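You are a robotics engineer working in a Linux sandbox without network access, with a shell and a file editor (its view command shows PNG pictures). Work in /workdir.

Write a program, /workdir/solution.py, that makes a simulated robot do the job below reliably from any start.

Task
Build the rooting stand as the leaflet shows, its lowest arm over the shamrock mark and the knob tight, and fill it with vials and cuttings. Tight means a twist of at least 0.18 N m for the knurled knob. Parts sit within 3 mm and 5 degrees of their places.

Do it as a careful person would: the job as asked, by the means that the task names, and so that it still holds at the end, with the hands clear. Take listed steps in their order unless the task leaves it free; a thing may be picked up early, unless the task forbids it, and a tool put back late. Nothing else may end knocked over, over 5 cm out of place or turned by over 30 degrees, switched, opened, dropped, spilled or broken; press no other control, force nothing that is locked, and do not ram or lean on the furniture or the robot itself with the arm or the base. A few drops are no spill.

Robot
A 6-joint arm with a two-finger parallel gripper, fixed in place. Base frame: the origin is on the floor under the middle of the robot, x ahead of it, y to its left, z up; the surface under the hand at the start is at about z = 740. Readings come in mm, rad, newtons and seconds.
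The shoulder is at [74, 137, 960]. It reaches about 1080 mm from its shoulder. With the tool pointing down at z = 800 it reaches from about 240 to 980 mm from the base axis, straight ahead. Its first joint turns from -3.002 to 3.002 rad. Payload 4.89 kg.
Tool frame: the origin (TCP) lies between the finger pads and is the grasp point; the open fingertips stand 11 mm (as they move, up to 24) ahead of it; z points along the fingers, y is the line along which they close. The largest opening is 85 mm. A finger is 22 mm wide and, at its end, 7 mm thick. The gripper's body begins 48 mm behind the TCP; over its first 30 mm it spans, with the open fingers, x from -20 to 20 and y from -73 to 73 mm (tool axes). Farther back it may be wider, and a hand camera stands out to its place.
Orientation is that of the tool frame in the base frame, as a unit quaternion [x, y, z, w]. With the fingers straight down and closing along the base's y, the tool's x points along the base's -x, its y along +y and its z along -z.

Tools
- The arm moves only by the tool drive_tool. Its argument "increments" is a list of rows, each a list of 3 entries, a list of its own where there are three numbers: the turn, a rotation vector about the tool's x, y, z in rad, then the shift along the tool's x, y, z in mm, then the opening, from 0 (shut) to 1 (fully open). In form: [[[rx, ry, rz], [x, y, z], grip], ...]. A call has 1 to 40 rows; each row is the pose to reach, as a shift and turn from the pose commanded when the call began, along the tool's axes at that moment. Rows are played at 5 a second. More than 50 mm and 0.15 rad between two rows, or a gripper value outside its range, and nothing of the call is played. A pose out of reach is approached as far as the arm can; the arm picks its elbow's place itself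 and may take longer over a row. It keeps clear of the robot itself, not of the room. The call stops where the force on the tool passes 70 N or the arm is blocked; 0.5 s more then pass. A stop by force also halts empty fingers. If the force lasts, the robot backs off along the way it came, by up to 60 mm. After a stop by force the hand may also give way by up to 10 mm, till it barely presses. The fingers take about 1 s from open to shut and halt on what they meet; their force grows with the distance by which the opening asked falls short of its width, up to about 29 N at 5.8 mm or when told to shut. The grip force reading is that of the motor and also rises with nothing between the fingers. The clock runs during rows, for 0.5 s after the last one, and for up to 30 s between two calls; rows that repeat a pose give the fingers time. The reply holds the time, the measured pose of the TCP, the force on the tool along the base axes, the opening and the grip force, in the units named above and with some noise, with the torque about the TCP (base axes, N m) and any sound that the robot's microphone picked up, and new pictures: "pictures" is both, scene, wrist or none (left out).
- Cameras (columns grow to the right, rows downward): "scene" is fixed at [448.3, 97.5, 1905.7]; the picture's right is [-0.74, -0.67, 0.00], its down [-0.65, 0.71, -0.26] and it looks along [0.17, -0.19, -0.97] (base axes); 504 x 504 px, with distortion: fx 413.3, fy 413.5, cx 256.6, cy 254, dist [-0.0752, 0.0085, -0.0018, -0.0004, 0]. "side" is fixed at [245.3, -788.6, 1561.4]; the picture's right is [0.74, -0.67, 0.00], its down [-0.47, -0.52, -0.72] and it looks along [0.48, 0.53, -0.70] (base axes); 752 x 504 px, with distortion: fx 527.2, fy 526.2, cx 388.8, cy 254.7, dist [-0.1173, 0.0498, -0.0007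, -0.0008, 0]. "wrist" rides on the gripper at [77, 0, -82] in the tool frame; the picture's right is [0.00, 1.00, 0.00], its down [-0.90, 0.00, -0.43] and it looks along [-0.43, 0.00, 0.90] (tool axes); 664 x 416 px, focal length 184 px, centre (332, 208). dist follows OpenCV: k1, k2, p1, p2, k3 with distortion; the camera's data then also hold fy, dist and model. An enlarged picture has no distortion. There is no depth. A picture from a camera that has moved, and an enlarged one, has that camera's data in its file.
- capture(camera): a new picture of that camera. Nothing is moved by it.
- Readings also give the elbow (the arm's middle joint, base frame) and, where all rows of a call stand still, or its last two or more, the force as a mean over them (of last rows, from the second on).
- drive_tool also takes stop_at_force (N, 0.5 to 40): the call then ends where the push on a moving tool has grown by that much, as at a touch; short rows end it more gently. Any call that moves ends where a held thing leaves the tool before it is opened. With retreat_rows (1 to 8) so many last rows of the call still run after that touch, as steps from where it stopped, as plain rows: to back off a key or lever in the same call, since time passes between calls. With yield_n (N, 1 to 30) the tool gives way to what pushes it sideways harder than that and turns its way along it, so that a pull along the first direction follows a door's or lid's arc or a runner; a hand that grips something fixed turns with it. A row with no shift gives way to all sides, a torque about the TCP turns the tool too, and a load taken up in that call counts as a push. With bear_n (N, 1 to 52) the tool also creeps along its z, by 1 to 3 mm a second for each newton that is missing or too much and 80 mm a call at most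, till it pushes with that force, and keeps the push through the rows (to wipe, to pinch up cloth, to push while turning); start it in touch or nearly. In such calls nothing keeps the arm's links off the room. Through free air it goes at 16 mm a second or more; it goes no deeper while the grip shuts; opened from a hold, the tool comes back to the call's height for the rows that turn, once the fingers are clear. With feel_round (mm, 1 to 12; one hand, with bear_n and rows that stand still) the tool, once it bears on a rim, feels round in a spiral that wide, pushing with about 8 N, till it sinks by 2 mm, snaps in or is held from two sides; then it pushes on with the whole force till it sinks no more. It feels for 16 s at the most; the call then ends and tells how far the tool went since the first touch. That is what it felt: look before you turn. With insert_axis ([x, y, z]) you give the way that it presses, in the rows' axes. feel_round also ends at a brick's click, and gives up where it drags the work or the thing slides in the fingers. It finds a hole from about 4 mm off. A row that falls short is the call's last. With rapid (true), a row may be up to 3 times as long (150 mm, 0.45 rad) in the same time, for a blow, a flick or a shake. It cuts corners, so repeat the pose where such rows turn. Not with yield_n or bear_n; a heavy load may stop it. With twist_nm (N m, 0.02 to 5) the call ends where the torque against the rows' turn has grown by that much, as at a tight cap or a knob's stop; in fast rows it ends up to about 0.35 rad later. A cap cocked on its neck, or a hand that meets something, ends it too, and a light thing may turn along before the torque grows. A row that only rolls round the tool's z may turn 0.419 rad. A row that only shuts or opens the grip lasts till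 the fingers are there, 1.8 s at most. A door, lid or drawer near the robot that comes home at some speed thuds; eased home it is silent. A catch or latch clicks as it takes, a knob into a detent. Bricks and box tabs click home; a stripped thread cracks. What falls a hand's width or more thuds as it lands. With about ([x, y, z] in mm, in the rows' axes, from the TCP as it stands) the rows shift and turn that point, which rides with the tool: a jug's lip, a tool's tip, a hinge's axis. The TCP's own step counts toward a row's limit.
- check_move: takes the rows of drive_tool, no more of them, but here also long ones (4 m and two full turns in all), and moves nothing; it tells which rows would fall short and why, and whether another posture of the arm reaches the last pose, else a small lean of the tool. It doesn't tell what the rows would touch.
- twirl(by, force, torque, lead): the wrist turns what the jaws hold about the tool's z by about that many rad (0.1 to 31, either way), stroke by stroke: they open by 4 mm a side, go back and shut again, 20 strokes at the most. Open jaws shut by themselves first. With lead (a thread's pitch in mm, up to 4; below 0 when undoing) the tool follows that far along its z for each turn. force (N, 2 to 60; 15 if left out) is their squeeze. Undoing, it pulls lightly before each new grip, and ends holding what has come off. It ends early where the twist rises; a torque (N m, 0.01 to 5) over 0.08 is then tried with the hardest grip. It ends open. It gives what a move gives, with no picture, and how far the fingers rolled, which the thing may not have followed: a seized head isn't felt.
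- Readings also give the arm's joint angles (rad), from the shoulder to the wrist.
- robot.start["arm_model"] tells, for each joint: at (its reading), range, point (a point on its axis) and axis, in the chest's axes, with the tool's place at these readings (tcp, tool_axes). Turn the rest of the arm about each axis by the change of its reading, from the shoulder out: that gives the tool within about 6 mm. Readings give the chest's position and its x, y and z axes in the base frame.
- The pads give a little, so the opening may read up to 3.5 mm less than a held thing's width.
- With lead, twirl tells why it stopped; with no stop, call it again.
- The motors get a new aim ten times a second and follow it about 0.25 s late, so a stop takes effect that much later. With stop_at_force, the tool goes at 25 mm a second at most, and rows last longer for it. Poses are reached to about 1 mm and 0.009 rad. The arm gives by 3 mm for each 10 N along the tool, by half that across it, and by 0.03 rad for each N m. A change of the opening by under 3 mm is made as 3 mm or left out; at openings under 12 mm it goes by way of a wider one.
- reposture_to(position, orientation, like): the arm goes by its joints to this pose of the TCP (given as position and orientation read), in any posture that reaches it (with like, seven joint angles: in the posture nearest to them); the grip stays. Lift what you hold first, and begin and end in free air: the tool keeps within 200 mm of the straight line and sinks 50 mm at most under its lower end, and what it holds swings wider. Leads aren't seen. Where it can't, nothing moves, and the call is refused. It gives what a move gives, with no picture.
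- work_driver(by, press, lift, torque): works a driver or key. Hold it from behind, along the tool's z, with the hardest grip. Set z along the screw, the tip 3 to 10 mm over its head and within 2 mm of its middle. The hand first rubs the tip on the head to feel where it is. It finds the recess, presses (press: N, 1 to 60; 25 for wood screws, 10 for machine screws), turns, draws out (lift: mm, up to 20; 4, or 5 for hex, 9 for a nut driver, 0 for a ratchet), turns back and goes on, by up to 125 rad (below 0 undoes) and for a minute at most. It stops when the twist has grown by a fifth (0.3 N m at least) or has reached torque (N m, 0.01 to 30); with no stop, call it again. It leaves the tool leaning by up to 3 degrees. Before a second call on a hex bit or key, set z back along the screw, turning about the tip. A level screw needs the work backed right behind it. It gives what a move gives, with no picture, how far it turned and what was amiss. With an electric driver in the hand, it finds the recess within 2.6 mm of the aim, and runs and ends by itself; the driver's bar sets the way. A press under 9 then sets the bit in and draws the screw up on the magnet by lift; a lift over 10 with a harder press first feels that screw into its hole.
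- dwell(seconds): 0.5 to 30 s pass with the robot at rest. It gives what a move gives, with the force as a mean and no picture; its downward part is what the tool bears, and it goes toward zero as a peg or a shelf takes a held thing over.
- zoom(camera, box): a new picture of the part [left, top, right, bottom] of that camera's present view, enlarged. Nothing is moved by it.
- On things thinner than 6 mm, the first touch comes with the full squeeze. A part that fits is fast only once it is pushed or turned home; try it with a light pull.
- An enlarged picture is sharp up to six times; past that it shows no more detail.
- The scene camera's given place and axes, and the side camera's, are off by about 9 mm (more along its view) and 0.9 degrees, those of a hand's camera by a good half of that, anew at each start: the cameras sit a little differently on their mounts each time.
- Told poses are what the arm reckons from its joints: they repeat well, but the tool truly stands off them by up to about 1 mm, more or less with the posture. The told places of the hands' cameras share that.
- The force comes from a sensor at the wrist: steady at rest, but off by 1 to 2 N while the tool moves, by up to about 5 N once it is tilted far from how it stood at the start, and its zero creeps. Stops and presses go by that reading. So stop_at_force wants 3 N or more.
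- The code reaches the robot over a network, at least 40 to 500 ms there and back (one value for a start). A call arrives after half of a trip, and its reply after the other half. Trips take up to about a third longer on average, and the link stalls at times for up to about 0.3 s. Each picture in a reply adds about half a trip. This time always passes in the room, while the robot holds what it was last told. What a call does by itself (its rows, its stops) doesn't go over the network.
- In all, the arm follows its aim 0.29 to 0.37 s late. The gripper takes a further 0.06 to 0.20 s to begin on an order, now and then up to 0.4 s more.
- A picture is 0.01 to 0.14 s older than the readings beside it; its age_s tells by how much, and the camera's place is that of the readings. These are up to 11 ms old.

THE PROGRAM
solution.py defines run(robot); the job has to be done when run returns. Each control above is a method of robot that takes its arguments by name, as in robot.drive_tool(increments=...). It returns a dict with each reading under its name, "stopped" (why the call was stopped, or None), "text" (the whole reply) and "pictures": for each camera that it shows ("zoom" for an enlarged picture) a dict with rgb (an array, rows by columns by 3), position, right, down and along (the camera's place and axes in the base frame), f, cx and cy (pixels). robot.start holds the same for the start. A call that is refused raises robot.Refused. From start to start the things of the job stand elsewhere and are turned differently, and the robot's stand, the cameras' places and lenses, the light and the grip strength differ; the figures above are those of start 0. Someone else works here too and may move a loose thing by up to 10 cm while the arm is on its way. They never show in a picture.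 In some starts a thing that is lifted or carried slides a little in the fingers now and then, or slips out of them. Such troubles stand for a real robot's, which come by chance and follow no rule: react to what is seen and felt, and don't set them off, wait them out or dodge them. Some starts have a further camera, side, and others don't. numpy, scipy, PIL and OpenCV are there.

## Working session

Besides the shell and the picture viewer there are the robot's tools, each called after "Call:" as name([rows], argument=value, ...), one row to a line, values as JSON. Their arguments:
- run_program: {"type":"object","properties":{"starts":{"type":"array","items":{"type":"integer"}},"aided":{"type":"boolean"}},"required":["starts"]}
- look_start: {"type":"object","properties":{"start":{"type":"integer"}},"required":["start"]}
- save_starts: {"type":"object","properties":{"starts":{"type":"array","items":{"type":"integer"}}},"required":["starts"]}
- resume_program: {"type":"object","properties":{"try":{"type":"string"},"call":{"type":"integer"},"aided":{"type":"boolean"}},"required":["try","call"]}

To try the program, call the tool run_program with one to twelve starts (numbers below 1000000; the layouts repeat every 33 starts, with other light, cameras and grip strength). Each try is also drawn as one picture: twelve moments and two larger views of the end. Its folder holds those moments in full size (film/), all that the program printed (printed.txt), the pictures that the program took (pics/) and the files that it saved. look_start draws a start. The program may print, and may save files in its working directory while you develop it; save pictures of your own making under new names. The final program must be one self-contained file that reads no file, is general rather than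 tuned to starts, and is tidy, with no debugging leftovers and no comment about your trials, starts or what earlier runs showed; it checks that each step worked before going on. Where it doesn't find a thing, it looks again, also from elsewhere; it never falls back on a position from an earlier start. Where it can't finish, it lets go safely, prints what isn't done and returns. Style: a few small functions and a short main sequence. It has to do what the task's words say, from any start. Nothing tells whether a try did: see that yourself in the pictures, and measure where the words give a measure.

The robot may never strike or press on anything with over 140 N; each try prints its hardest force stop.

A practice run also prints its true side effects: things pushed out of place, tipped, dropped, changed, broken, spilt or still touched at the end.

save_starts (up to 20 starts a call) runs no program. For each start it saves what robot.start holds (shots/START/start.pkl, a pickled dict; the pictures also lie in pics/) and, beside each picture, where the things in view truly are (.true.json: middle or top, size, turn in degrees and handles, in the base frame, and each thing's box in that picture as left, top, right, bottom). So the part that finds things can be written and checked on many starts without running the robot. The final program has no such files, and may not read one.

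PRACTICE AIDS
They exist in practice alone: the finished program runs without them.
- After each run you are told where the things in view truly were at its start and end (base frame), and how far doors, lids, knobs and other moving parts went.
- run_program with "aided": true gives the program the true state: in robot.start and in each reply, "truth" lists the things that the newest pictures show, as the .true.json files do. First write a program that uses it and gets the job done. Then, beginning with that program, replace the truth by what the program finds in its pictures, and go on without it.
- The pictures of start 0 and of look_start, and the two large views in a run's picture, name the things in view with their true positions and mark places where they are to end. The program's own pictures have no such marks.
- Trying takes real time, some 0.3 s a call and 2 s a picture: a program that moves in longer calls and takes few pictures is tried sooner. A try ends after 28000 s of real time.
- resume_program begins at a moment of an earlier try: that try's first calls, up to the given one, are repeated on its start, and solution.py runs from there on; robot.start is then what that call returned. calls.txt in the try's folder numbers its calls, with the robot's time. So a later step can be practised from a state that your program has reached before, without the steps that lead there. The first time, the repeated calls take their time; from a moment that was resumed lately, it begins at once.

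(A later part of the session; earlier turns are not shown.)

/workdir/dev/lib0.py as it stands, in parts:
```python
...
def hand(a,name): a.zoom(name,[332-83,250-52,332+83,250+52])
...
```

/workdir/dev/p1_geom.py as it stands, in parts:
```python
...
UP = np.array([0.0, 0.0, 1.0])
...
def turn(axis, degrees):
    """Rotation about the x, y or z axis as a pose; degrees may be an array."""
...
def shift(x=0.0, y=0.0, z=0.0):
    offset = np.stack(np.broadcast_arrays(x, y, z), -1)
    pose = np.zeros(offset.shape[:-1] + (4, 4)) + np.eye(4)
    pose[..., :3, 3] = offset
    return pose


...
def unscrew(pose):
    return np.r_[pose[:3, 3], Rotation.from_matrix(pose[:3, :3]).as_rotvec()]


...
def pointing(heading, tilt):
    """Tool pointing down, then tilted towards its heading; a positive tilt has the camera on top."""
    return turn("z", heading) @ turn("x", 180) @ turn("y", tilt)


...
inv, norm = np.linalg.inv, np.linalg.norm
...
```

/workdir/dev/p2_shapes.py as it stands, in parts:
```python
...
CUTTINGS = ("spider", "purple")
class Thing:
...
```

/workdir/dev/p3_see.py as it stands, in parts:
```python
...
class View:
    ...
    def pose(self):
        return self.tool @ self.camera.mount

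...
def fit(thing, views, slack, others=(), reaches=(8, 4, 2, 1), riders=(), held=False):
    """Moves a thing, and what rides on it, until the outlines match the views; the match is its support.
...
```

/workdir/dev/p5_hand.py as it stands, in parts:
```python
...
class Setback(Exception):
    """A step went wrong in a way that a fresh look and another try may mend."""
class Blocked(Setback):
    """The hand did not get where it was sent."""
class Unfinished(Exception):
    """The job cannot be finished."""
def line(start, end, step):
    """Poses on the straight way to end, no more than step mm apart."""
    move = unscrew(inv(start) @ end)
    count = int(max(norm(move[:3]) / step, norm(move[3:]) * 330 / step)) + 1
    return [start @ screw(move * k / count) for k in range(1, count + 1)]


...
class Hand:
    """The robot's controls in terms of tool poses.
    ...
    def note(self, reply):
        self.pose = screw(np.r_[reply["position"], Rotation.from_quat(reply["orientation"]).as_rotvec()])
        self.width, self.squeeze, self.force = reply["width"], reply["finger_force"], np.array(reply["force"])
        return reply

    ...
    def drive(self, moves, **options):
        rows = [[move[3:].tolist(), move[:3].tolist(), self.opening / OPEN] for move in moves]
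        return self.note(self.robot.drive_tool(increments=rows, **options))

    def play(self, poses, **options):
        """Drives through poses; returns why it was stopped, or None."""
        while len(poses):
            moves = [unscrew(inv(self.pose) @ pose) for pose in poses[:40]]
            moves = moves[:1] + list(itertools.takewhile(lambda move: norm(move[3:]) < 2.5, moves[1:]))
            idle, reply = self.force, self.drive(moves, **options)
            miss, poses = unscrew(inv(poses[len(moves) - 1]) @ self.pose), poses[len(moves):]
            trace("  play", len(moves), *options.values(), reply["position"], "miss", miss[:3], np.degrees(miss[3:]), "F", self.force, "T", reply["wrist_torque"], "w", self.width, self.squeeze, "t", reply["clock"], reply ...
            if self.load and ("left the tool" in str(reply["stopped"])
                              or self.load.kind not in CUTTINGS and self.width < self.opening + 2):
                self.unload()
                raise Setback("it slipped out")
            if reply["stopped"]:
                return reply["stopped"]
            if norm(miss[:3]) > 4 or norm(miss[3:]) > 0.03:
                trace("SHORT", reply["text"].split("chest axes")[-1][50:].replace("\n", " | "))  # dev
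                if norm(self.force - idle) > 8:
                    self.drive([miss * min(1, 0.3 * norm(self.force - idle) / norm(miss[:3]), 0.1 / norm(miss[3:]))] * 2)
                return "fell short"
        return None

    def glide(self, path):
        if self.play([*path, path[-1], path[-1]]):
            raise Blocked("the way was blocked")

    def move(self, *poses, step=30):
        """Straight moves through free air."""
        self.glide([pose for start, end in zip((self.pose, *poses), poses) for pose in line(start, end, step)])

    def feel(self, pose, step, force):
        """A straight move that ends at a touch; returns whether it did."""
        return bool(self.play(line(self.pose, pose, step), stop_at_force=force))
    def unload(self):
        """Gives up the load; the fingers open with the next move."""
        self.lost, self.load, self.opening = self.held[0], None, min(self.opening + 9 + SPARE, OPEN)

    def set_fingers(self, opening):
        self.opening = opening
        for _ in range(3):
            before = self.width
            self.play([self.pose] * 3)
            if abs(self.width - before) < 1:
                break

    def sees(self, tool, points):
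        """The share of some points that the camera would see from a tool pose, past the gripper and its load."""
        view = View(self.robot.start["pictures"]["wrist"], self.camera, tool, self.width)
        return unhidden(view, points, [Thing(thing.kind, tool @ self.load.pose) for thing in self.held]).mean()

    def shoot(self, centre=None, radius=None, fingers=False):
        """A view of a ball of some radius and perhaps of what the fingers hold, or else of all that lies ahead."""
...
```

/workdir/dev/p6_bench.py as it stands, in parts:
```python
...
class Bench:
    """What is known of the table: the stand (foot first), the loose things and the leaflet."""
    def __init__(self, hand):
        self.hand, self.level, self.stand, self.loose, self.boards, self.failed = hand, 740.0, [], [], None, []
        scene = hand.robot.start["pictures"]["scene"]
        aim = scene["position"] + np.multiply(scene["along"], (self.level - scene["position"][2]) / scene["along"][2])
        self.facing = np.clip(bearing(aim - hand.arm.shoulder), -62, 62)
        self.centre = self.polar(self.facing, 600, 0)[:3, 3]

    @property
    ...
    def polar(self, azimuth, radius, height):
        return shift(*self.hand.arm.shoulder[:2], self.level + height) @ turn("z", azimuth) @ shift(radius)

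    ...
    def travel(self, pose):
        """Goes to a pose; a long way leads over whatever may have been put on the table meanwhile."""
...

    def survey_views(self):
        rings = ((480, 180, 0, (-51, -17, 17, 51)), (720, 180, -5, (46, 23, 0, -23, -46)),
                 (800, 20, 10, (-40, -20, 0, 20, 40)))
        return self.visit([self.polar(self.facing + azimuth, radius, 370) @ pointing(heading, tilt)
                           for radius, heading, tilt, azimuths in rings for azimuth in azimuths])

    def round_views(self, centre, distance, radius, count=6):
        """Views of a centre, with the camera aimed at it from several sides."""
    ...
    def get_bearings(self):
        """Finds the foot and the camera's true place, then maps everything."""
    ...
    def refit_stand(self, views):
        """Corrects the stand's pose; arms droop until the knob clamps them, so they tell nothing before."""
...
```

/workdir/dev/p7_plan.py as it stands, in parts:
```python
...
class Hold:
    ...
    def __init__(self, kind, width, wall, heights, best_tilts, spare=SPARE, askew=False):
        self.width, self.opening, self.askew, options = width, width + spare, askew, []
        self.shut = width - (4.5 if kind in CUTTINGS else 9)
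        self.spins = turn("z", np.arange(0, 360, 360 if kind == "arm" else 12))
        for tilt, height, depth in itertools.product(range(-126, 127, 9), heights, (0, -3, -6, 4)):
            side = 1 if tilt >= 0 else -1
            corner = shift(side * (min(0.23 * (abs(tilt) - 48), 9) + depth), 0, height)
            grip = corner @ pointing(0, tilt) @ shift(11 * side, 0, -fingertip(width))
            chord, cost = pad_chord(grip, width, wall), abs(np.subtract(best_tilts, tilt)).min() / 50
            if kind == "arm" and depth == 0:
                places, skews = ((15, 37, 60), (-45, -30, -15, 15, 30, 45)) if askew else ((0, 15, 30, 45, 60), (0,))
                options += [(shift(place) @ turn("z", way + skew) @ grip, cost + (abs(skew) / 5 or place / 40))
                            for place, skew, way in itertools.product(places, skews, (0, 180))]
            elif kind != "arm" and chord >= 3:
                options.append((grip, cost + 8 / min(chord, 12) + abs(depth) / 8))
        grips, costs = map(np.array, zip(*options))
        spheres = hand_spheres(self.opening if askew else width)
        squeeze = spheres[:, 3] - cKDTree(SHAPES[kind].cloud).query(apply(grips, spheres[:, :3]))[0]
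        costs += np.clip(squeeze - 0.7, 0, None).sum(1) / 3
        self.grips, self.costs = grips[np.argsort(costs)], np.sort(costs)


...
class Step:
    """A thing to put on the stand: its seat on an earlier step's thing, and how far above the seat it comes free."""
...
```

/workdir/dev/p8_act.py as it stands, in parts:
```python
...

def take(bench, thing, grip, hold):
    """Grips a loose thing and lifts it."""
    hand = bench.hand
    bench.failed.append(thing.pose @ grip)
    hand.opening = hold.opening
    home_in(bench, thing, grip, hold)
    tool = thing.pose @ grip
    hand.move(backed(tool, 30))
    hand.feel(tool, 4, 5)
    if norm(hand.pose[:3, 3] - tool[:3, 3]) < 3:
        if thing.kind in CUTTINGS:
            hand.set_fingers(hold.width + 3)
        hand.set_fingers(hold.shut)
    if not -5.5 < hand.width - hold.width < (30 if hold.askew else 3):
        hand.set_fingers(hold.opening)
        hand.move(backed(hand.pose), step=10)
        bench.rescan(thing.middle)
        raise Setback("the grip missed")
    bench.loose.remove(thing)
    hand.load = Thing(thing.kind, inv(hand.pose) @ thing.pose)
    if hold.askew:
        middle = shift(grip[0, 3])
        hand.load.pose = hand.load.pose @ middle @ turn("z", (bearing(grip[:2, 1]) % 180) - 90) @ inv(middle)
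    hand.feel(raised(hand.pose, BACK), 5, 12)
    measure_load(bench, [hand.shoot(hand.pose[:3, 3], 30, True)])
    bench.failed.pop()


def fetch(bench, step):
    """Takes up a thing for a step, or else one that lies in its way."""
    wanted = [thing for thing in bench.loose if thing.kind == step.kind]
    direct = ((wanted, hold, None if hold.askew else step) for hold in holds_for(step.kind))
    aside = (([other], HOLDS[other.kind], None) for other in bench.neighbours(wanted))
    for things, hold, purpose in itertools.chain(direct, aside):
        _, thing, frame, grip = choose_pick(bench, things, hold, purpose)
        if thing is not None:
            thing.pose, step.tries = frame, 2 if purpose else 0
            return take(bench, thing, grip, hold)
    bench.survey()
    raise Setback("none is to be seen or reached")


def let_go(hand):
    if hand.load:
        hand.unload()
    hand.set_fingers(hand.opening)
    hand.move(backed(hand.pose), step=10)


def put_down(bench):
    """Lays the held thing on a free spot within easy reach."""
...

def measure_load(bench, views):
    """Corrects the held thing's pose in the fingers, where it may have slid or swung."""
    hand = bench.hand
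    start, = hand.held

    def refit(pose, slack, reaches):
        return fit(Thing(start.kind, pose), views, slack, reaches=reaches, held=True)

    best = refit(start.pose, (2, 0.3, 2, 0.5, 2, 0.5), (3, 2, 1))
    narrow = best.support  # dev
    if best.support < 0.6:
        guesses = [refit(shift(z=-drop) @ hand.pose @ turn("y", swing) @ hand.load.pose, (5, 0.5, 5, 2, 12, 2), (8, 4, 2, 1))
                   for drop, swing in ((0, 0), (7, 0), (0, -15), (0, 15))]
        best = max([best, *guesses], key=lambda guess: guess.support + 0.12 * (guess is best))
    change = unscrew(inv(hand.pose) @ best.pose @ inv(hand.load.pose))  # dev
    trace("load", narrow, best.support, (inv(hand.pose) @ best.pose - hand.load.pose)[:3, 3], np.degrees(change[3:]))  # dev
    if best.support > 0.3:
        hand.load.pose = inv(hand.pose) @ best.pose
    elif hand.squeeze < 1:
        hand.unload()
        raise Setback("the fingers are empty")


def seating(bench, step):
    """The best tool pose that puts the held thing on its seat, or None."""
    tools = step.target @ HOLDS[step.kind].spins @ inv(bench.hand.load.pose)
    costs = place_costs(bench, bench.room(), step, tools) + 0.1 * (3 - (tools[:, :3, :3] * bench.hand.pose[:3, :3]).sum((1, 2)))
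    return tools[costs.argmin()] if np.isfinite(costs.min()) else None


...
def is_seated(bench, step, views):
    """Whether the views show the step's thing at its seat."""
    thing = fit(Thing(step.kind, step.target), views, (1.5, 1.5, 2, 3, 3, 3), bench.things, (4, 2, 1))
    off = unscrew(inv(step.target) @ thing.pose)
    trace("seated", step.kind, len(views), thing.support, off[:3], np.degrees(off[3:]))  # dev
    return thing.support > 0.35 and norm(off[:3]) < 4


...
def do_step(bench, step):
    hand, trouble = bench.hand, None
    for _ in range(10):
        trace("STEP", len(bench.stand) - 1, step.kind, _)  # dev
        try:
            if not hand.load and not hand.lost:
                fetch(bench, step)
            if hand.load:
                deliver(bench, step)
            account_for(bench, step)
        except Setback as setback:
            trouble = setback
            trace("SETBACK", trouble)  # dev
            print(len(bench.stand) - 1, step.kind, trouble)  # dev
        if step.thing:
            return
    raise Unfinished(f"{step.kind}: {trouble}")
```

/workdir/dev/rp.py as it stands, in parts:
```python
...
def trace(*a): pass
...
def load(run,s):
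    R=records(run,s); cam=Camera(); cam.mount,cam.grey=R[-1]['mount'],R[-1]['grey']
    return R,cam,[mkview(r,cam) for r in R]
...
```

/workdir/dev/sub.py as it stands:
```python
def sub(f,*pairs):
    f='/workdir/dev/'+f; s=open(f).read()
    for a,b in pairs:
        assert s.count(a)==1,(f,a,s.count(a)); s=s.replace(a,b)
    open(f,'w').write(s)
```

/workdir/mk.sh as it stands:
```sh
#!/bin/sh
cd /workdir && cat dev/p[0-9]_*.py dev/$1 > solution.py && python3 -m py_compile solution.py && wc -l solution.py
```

```bash
cd /workdir && cat > dev/an2.py <<'EOF'
import json,glob,sys
for f in sorted(glob.glob(f'runs/{sys.argv[1]}_start*/cyc.jsonl')):
    print(f)
    for l in open(f):
        d=json.loads(l); g=d['log']
        print(d['num'],d['kind'][0],d['at'][0],d['tilt'],d['ask'],'%.1f/%.1f%s t%.1f | %.1f/%.1f%s'%(g[0],g[1],'!'*g[2],g[3],g[4],g[5],'!'*g[6]),'| %.2f %.0f %.0f'%tuple(d['a']),'| %.2f %.0f %.0f'%tuple(d['b']),d['end'][1],'' if d['s2']=='None' else d['s2'][:45])
EOF
python3 dev/an2.py 026; for s in 1 13 14; do tail -3 runs/026_start$s/trace.txt | cut -c1-260; done
```

```text
runs/026_start1/cyc.jsonl
1 s 635.0 90 24.6 24.0/2.2 t1.8 | 24.0/2.4 | 0.82 1 1 | 0.84 0 0 2.5 
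1 s 636.0 90 24.6 24.7/1.8 t1.4 | 24.7/1.1 | 0.91 0 1 | 0.92 0 0 1.1 
1 s 636.0 90 24.6 25.2/0.9 t1.6 | 25.2/0.8 | 0.94 2 1 | 0.95 1 1 0.7 
1 s 636.0 90 24.6 25.2/0.5! t2.0 | 25.2/1.0 | 0.93 1 1 | 0.94 1 0 0.2 
1 s 636.0 90 24.6 24.7/1.4 t1.6 | 24.7/0.7 | 0.89 1 1 | 0.91 0 0 1.0 
1 s 636.0 90 24.6 24.7/0.6 t1.6 | 24.7/1.0 | 0.93 0 1 | 0.95 1 0 0.5 
1 s 636.0 90 24.6 25.2/1.1 t1.6 | 24.7/0.7 | 0.92 0 1 | 0.93 1 0 0.6 
2 p 510.0 90 24.0 24.7/2.0 t1.6 | 24.7/2.1 | 0.85 2 1 | 0.89 1 1 1.2 
2 p 511.0 90 24.0 25.2/3.8! t2.2 | 24.5/1.2 | 0.89 0 2 | 0.88 1 0 1.4 
2 p 511.0 90 24.0 24.5/1.9 t2.2 | 24.5/1.4 | 0.82 1 2 | 0.85 1 0 1.6 
2 p 511.0 90 24.0 24.7/1.6 t1.4 | 24.7/1.0 | 0.84 1 1 | 0.86 1 0 0.9 
2 p 511.0 90 24.0 24.0/3.1 t1.6 | 24.0/2.8 | 0.78 1 1 | 0.81 0 1 2.3 
2 p 511.0 90 24.0 25.9/7.2! t2.3 | 24.5/1.8 | 0.81 1 2 | 0.83 1 0 1.9 
runs/026_start13/cyc.jsonl
0 s 490.0 90 24.0 25.0/1.4 t1.5 | 25.0/1.2 | 0.74 1 3 | 0.87 1 1 1.3 
0 s 491.0 90 24.0 24.3/1.3 t1.6 | 24.0/1.1 | 0.89 2 2 | 0.93 1 1 1.2 
0 s 492.0 90 24.0 24.3/1.4 t1.5 | 24.3/0.5 | 0.92 2 3 | 0.93 1 0 1.4 
0 s 492.0 90 24.0 33.6/0.6 t2.0 | 24.3/1.2 | 0.90 1 2 | 0.91 1 0 1.0 
0 s 492.0 90 24.0 25.0/0.9 t1.6 | 24.0/0.0! | 0.01 0 0 | 0.03 3 3 0.0 
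0 s 489.0 90 24.0 25.6/2.7! t2.5 | 24.3/1.0 | 0.92 1 3 | 0.92 0 1 1.4 
0 s 489.0 90 24.0 24.3/0.4 t2.2 | 24.3/1.0 | 0.91 2 2 | 0.91 1 1 1.5 
1 s 499.0 90 24.6 25.3/1.9 t1.4 | 25.0/0.5 | 0.89 2 1 | 0.93 1 0 0.7 
1 s 499.0 90 24.6 25.3/1.1 t1.5 | 25.3/1.0 | 0.91 2 1 | 0.91 1 0 0.6 
1 s 499.0 90 24.6 25.0/1.0 t2.2 | 25.0/1.2 | 0.92 2 1 | 0.91 1 1 0.4 
1 s 500.0 90 24.6 25.3/1.1 t1.5 | 25.3/0.3 | 0.91 2 1 | 0.94 1 0 1.2 
1 s 500.0 90 24.6 25.9/3.9! t1.9 | 25.0/0.5 | 0.88 1 1 | 0.88 0 1 0.6 
1 s 500.0 90 24.6 25.3/1.2 t1.5 | 25.3/0.3 | 0.92 2 2 | 0.93 0 0 0.9 
1 s 500.0 90 24.6 25.0/1.3 t2.2 | 25.0/0.7 | 0.92 2 2 | 0.93 1 0 0.8 
2 p 764.0 90 24.0 24.3/1.3 t1.5 | 24.3/1.4 | 0.81 2 0 | 0.84 1 0 0.9 
2 p 764.0 90 24.0 25.0/1.8 t1.5 | 25.0/1.5 | 0.85 3 1 | 0.87 1 0 1.1 
2 p 765.0 90 24.0 25.0/1.0 t2.0 | 25.0/1.1 | 0.82 2 1 | 0.87 1 0 1.1 
2 p 765.0 90 24.0 25.0/1.3 t2.2 | 25.0/1.0 | 0.86 2 1 | 0.86 1 0 1.0 
runs/026_start14/cyc.jsonl
0 s 436.0 -72 24.0 25.6/3.4! t2.5 | 24.4/1.5 | 0.77 3 6 | 0.78 0 0 0.6 
runs/026_start7/cyc.jsonl
0 s 557.0 90 24.0 24.9/1.5 t1.8 | 24.9/0.9 | 0.94 2 2 | 0.00 0 0 0.0 stopped in row 11: the held thing left the to
1 s 890.0 90 24.6 25.5/0.7! t2.2 | 24.9/1.1 | 0.92 2 1 | 0.94 1 0 1.2 
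1 s 890.0 90 24.6 25.2/0.9 t1.8 | 24.9/0.2 | 0.93 1 1 | 0.95 1 0 0.5 
1 s 890.0 90 24.6 25.5/2.4! t2.1 | 24.9/1.1 | 0.93 2 1 | 0.95 1 0 0.8 
1 s 891.0 90 24.6 24.9/0.7! t2.3 | 24.9/0.4 | 0.92 2 1 | 0.94 1 0 1.0 
1 s 891.0 90 24.6 25.5/0.6! t2.4 | 25.2/0.4 | 0.91 1 1 | 0.93 1 0 0.7 
1 s 892.0 90 24.6 24.9/0.6 t1.8 | 24.9/0.6 | 0.91 2 1 | 0.94 1 1 0.9 
1 s 892.0 90 24.6 24.9/1.1 t1.6 | 24.9/0.4 | 0.89 2 1 | 0.94 1 1 0.7 
2 p 485.0 90 24.0 24.9/1.5 t1.8 | 24.4/1.2 | 0.90 2 1 | 0.94 1 1 1.4 
2 p 484.0 90 24.0 24.1/2.2 t1.6 | 24.1/1.6 | 0.87 1 1 | 0.90 2 1 1.9 
2 p 484.0 90 24.0 25.5/3.2! t2.1 | 23.5/0.1! | 0.37 5 11 | 0.72 5 3 0.1 
2 p 487.0 90 24.0 24.1/2.0 t2.0 | 24.1/2.3 | 0.85 1 1 | 0.87 2 0 1.6 
2 p 488.0 90 24.0 33.6/0.0! t2.2 | 24.1/2.1 | 0.81 1 1 | 0.86 1 0 1.3 
2 p 489.0 90 24.0 24.1/2.1 t1.9 | 24.1/2.1 | 0.79 1 1 | 0.84 1 1 1.8 
2 p 489.0 90 24.0 24.1/2.1 t1.8 | 24.1/2.1 | 0.86 1 1 | 0.89 2 1 1.7 
3 p 850.0 -72 24.6 25.2/1.0 t1.6 | 24.9/0.7 | 0.94 1 1 | 0.95 0 0 0.9 
3 p 851.0 -72 24.6 24.9/0.0! t2.2 | 24.9/0.5 | 0.94 2 1 | 0.96 0 1 0.6 
3 p 850.0 -72 24.6 25.2/0.3 t1.8 | 25.2/1.0 | 0.94 2 0 | 0.95 1 1 0.8 
3 p 850.0 -72 24.6 28.0/1.0! t2.0 | 24.9/0.8 | 0.93 2 0 | 0.94 1 1 0.3 
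3 p 850.0 -72 24.6 24.9/1.3 t1.8 | 24.9/0.8 | 0.91 2 1 | 0.94 1 1 0.6 
3 p 850.0 -72 24.6 25.2/0.7 t1.6 | 25.2/0.7 | 0.89 2 1 | 0.94 1 1 0.2 
3 p 850.0 -72 24.6 25.2/0.6 t1.7 | 25.2/0.4 | 0.90 2 1 | 0.94 1 1 0.4 
 408   play 4 5 [504.40 488.50 784.40] miss [-0.23, 0.17, 0.51] [-0.13, -0.27, 0.35] F [2.1, -0.2, -0.2] T [0.01 0.22 -0.16] w 40.10 0.10 t 437.20  
 411   play 10 12 [504.50 488.50 787.70] miss [-21.43, -15.61, 32.32] [0.0, -0.0, -0.0] F [1.7, 0.0, -0.6] T [-0.04 0.18 -0.13] w 24.50 0.10 t 441.20 stopped in row 1: the held thing left the tool; the commanded pose is now the measured one 
 412 view 56
 508   play 4 5 [761.10 235.50 769.00] miss [0.23, -0.3, -0.27] [-0.08, -0.15, 0.21] F [-0.5, -0.1, -0.3] T [0.02 -0.05 0.01] w 40.30 0.20 t 555.20  
 510   play 10 12 [761.30 235.60 771.80] miss [-6.54, -1.68, 41.86] [0.0, -0.0, 0.0] F [-0.7, -0.3, -0.1] T [0.03 -0.05 -0.02] w 25.30 1.50 t 559.20 stopped in row 1: the held thing left the tool; the commanded pose is now the measured one 
 511 view 75
 188   play 4 5 [430.20 -419.30 787.40] miss [-0.06, 0.0, -0.89] [0.2, 0.06, -0.1] F [-0.3, 2.0, 0.1] T [-0.30 -0.04 -0.13] w 40.40 0.00 t 134.80  
 192   play 9 12 [430.40 -419.40 790.20] miss [13.74, 5.41, 39.64] [0.14, -0.07, -0.02] F [-0.3, 2.2, 0.1] T [-0.31 -0.05 -0.13] w 24.80 1.10 t 138.80 stopped in row 1: the held thing left the tool; the commanded pose is now the measured one 
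 192 view 24
```

```bash
cd /workdir && cat > /tmp/e2.py <<'EOF'
exec(open('dev/sub.py').read())
import re
s=open('dev/p8_act.py').read()
i=s.index('def measure_load('); j=s.index('def seating(')
open('dev/p8_act.py','w').write(s[:i]+s[j:])
sub('p8_act.py',
('measure_load(bench, [hand.shoot(hand.pose[:3, 3], 30, True)])','hand.measure_load()'),
('    measure_load(bench, views)\n','    hand.measure_load(views)\n'),
('''def take(bench, thing, grip, hold):
''','''def take(bench, thing, grip, hold, firmer):
'''),
('''        if thing.kind in CUTTINGS:
            hand.set_fingers(hold.width + 3)
        hand.set_fingers(hold.shut)
''','''        hand.set_fingers(hold.shut - firmer)
'''),
('def fetch(bench, step):','def fetch(bench, step, firmer):'),
('return take(bench, thing, grip, hold)','return take(bench, thing, grip, hold, firmer)'),
('''    for _ in range(10):
        trace("STEP", len(bench.stand) - 1, step.kind, _)  # dev''','''    for attempt in range(10):
        trace("STEP", len(bench.stand) - 1, step.kind, attempt)  # dev'''),
('                fetch(bench, step)','                fetch(bench, step, 0.15 * attempt)'))
sub('p7_plan.py',('(4.5 if kind in CUTTINGS else 9)','(1.3 if kind in CUTTINGS else 9)'))
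s=open('dev/p5_hand.py').read()
i=s.index('    def play(self'); j=s.index('    def glide(self')
s=s[:i]+'''    def play(self, poses, **options):
        """Drives through poses; returns why it was stopped, or None."""
        for _ in range(20):
            moves = [unscrew(inv(self.pose) @ pose) for pose in poses[:40]]
            moves = moves[:1] + list(itertools.takewhile(lambda move: norm(move[3:]) < 2.5, moves[1:]))
            idle, reply = self.force, self.drive(moves, **options)
            misses = np.array([unscrew(inv(pose) @ self.pose) for pose in poses[:len(moves)]])
            miss, alarm = misses[-1], "left the tool" in str(reply["stopped"])
            trace("  play", len(moves), *options.values(), reply["position"], "miss", miss[:3], np.degrees(miss[3:]), "F", self.force, "T", reply["wrist_torque"], "w", self.width, self.squeeze, "t", reply["clock"], reply["stopped"] or "", reply.get("sound") or "")  # dev
            if self.load and self.load.kind not in CUTTINGS and self.width < self.opening + 2:
                self.unload()
                raise Setback("it slipped out")
            if self.load and alarm:
                self.measure_load()
                nearest = norm(misses * (1, 1, 1, 330, 330, 330), axis=1).argmin()
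                poses = [*line(self.pose, poses[nearest], 30), *poses[nearest + 1:]]
            elif reply["stopped"]:
                return reply["stopped"]
            elif norm(miss[:3]) > 4 or norm(miss[3:]) > 0.03:
                trace("SHORT", reply["text"].split("chest axes")[-1][50:].replace("\\n", " | "))  # dev
                if norm(self.force - idle) > 8:
                    self.drive([miss * min(1, 0.3 * norm(self.force - idle) / norm(miss[:3]), 0.1 / norm(miss[3:]))] * 2)
                break
            else:
                poses = poses[len(moves):]
                if not len(poses):
                    return None
        return "fell short"

'''+s[j:]
s=s.replace('''    def sees(self, tool, points):''','''    def measure_load(self, views=()):
        """Corrects the held thing's pose in the fingers, where it may have slid or swung."""
        views, (start,) = views or [self.shoot(self.pose[:3, 3], 30, True)], self.held

        def refit(pose, slack, reaches):
            return fit(Thing(start.kind, pose), views, slack, reaches=reaches, held=True)

        best = refit(start.pose, (2, 0.3, 2, 0.5, 2, 0.5), (3, 2, 1))
        narrow = best.support  # dev
        if best.support < 0.6:
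            guesses = [refit(shift(z=-drop) @ self.pose @ turn("y", swing) @ self.load.pose, (5, 0.5, 5, 2, 12, 2), (8, 4, 2, 1))
                       for drop, swing in ((0, 0), (7, 0), (0, -15), (0, 15))]
            best = max([best, *guesses], key=lambda guess: guess.support + 0.12 * (guess is best))
        change = unscrew(inv(self.pose) @ best.pose @ inv(self.load.pose))  # dev
        trace("load", narrow, best.support, (inv(self.pose) @ best.pose - self.load.pose)[:3, 3], np.degrees(change[3:]))  # dev
        if best.support > 0.3:
            self.load.pose = inv(self.pose) @ best.pose
        elif self.squeeze < 0.6 or self.width < self.opening + 0.1:
            self.unload()
            raise Setback("the fingers are empty")

    def sees(self, tool, points):''')
open('dev/p5_hand.py','w').write(s)
EOF
python3 /tmp/e2.py; grep -n "measure_load" dev/p*.py
```

```text
dev/p5_hand.py:87:                self.measure_load()
dev/p5_hand.py:127:    def measure_load(self, views=()):
dev/p8_act.py:51:    hand.measure_load()
dev/p8_act.py:126:    hand.measure_load(views)
```

```bash
cd /workdir && cat > /tmp/e3.py <<'EOF'
exec(open('dev/sub.py').read())
sub('p5_hand.py',('elif self.squeeze < 0.6 or self.width < self.opening + 0.1:','elif self.squeeze < 0.6:'),
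('''        return self.note(self.robot.drive_tool(increments=rows, **options))
''','''        try:
            return self.note(self.robot.drive_tool(increments=rows, **options))
        except self.robot.Refused as refusal:
            raise Blocked(f"a move was refused: {refusal}") from None
'''))
sub('p6_bench.py',
('''        self.centre = self.polar(self.facing, 600, 0)[:3, 3]
''','''        self.centre, self.sways = self.polar(self.facing, 600, 0)[:3, 3], itertools.cycle((0, 9, -9, 20, -20))
'''),
('''    def survey_views(self):
''','''    def survey_views(self):
        """Views of the whole table, from other places each time."""
        facing = self.facing + next(self.sways)
'''),
('self.polar(self.facing + azimuth, radius, 370)','self.polar(facing + azimuth, radius, 370)'))
EOF
python3 /tmp/e3.py
cat > dev/p9_job.py <<'EOF'


# ---------------------------------------------------------------- the job

# From the foot up: each part, the height of its seat over the table, and its turn from the shamrock.
STACK = (("collar", 26, 0), ("sleeve", 38, 0), ("arm", 78, 0), ("spacer", 90, 0), ("arm", 106, 90),
         ("spacer", 118, 0), ("arm", 134, 180), ("spacer", 146, 0), ("arm", 162, 270), ("washer", 174, 0),
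         ("knob", 183, 0))


def leaflet_steps(foot):
    """The stack from the foot up, then a vial in each arm, then a cutting in each vial."""
    base = Step("foot", None, None, 0)
    base.thing = foot
    stack = [Step(kind, base, shift(z=height) @ turn("z", yaw), foot.shape.high[2] - height) for kind, height, yaw in STACK]
    vials = [Step("vial", arm, shift(75, 0, -48), 60) for arm in stack if arm.kind == "arm"]
    return stack + vials + [Step(kind, vial, shift(z=72), 33) for kind, vial in zip(CUTTINGS * 2, vials)]


def explore(bench):
    """Maps the table and returns the foot."""
    for _ in range(4):
        try:
            bench.get_bearings()
            return bench.stand[0]
        except Setback as setback:
            trouble = setback
            trace("SETBACK", trouble)  # dev
    raise Unfinished(trouble)


def review(bench, steps):
    """Looks the filled stand over, and does again whatever is no longer in place."""
    views = bench.round_views(bench.stand[0].middle + 40 * UP, 330, 160)
    bench.refit_stand(views)
    for step in steps[len(STACK):]:
        if not is_seated(bench, step, views):
            bench.stand.remove(step.thing)
            bench.hand.lost, step.thing = step.thing, None
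            do_step(bench, step)


def withdraw(bench):
    """Lays down what is held and takes the hand clear of the table."""
    with contextlib.suppress(Setback):
        if bench.hand.load:
            put_down(bench)
    with contextlib.suppress(Setback):
        if bench.hand.load:
            let_go(bench.hand)
        bench.travel(bench.polar(bench.facing, 480, 420) @ pointing(180, 0))
EOF
cat > dev/main.py <<'EOF'


def run(robot):
    global _BENCH  # dev
    bench, steps = Bench(Hand(robot)), []
    _BENCH = bench  # dev
    try:
        steps = leaflet_steps(explore(bench))
        for step in steps:
            do_step(bench, step)
        review(bench, steps)
        print("The stand is built and filled.")
    except (Unfinished, Setback, robot.Refused) as reason:
        missing = ", ".join(step.kind for step in steps if not step.thing) or "the check of the stand"
        print(f"Stopped, as {reason}. Not done: {missing if steps else 'the whole job'}.")
    withdraw(bench)
EOF
./mk.sh main.py
```

```text
1503 solution.py
```

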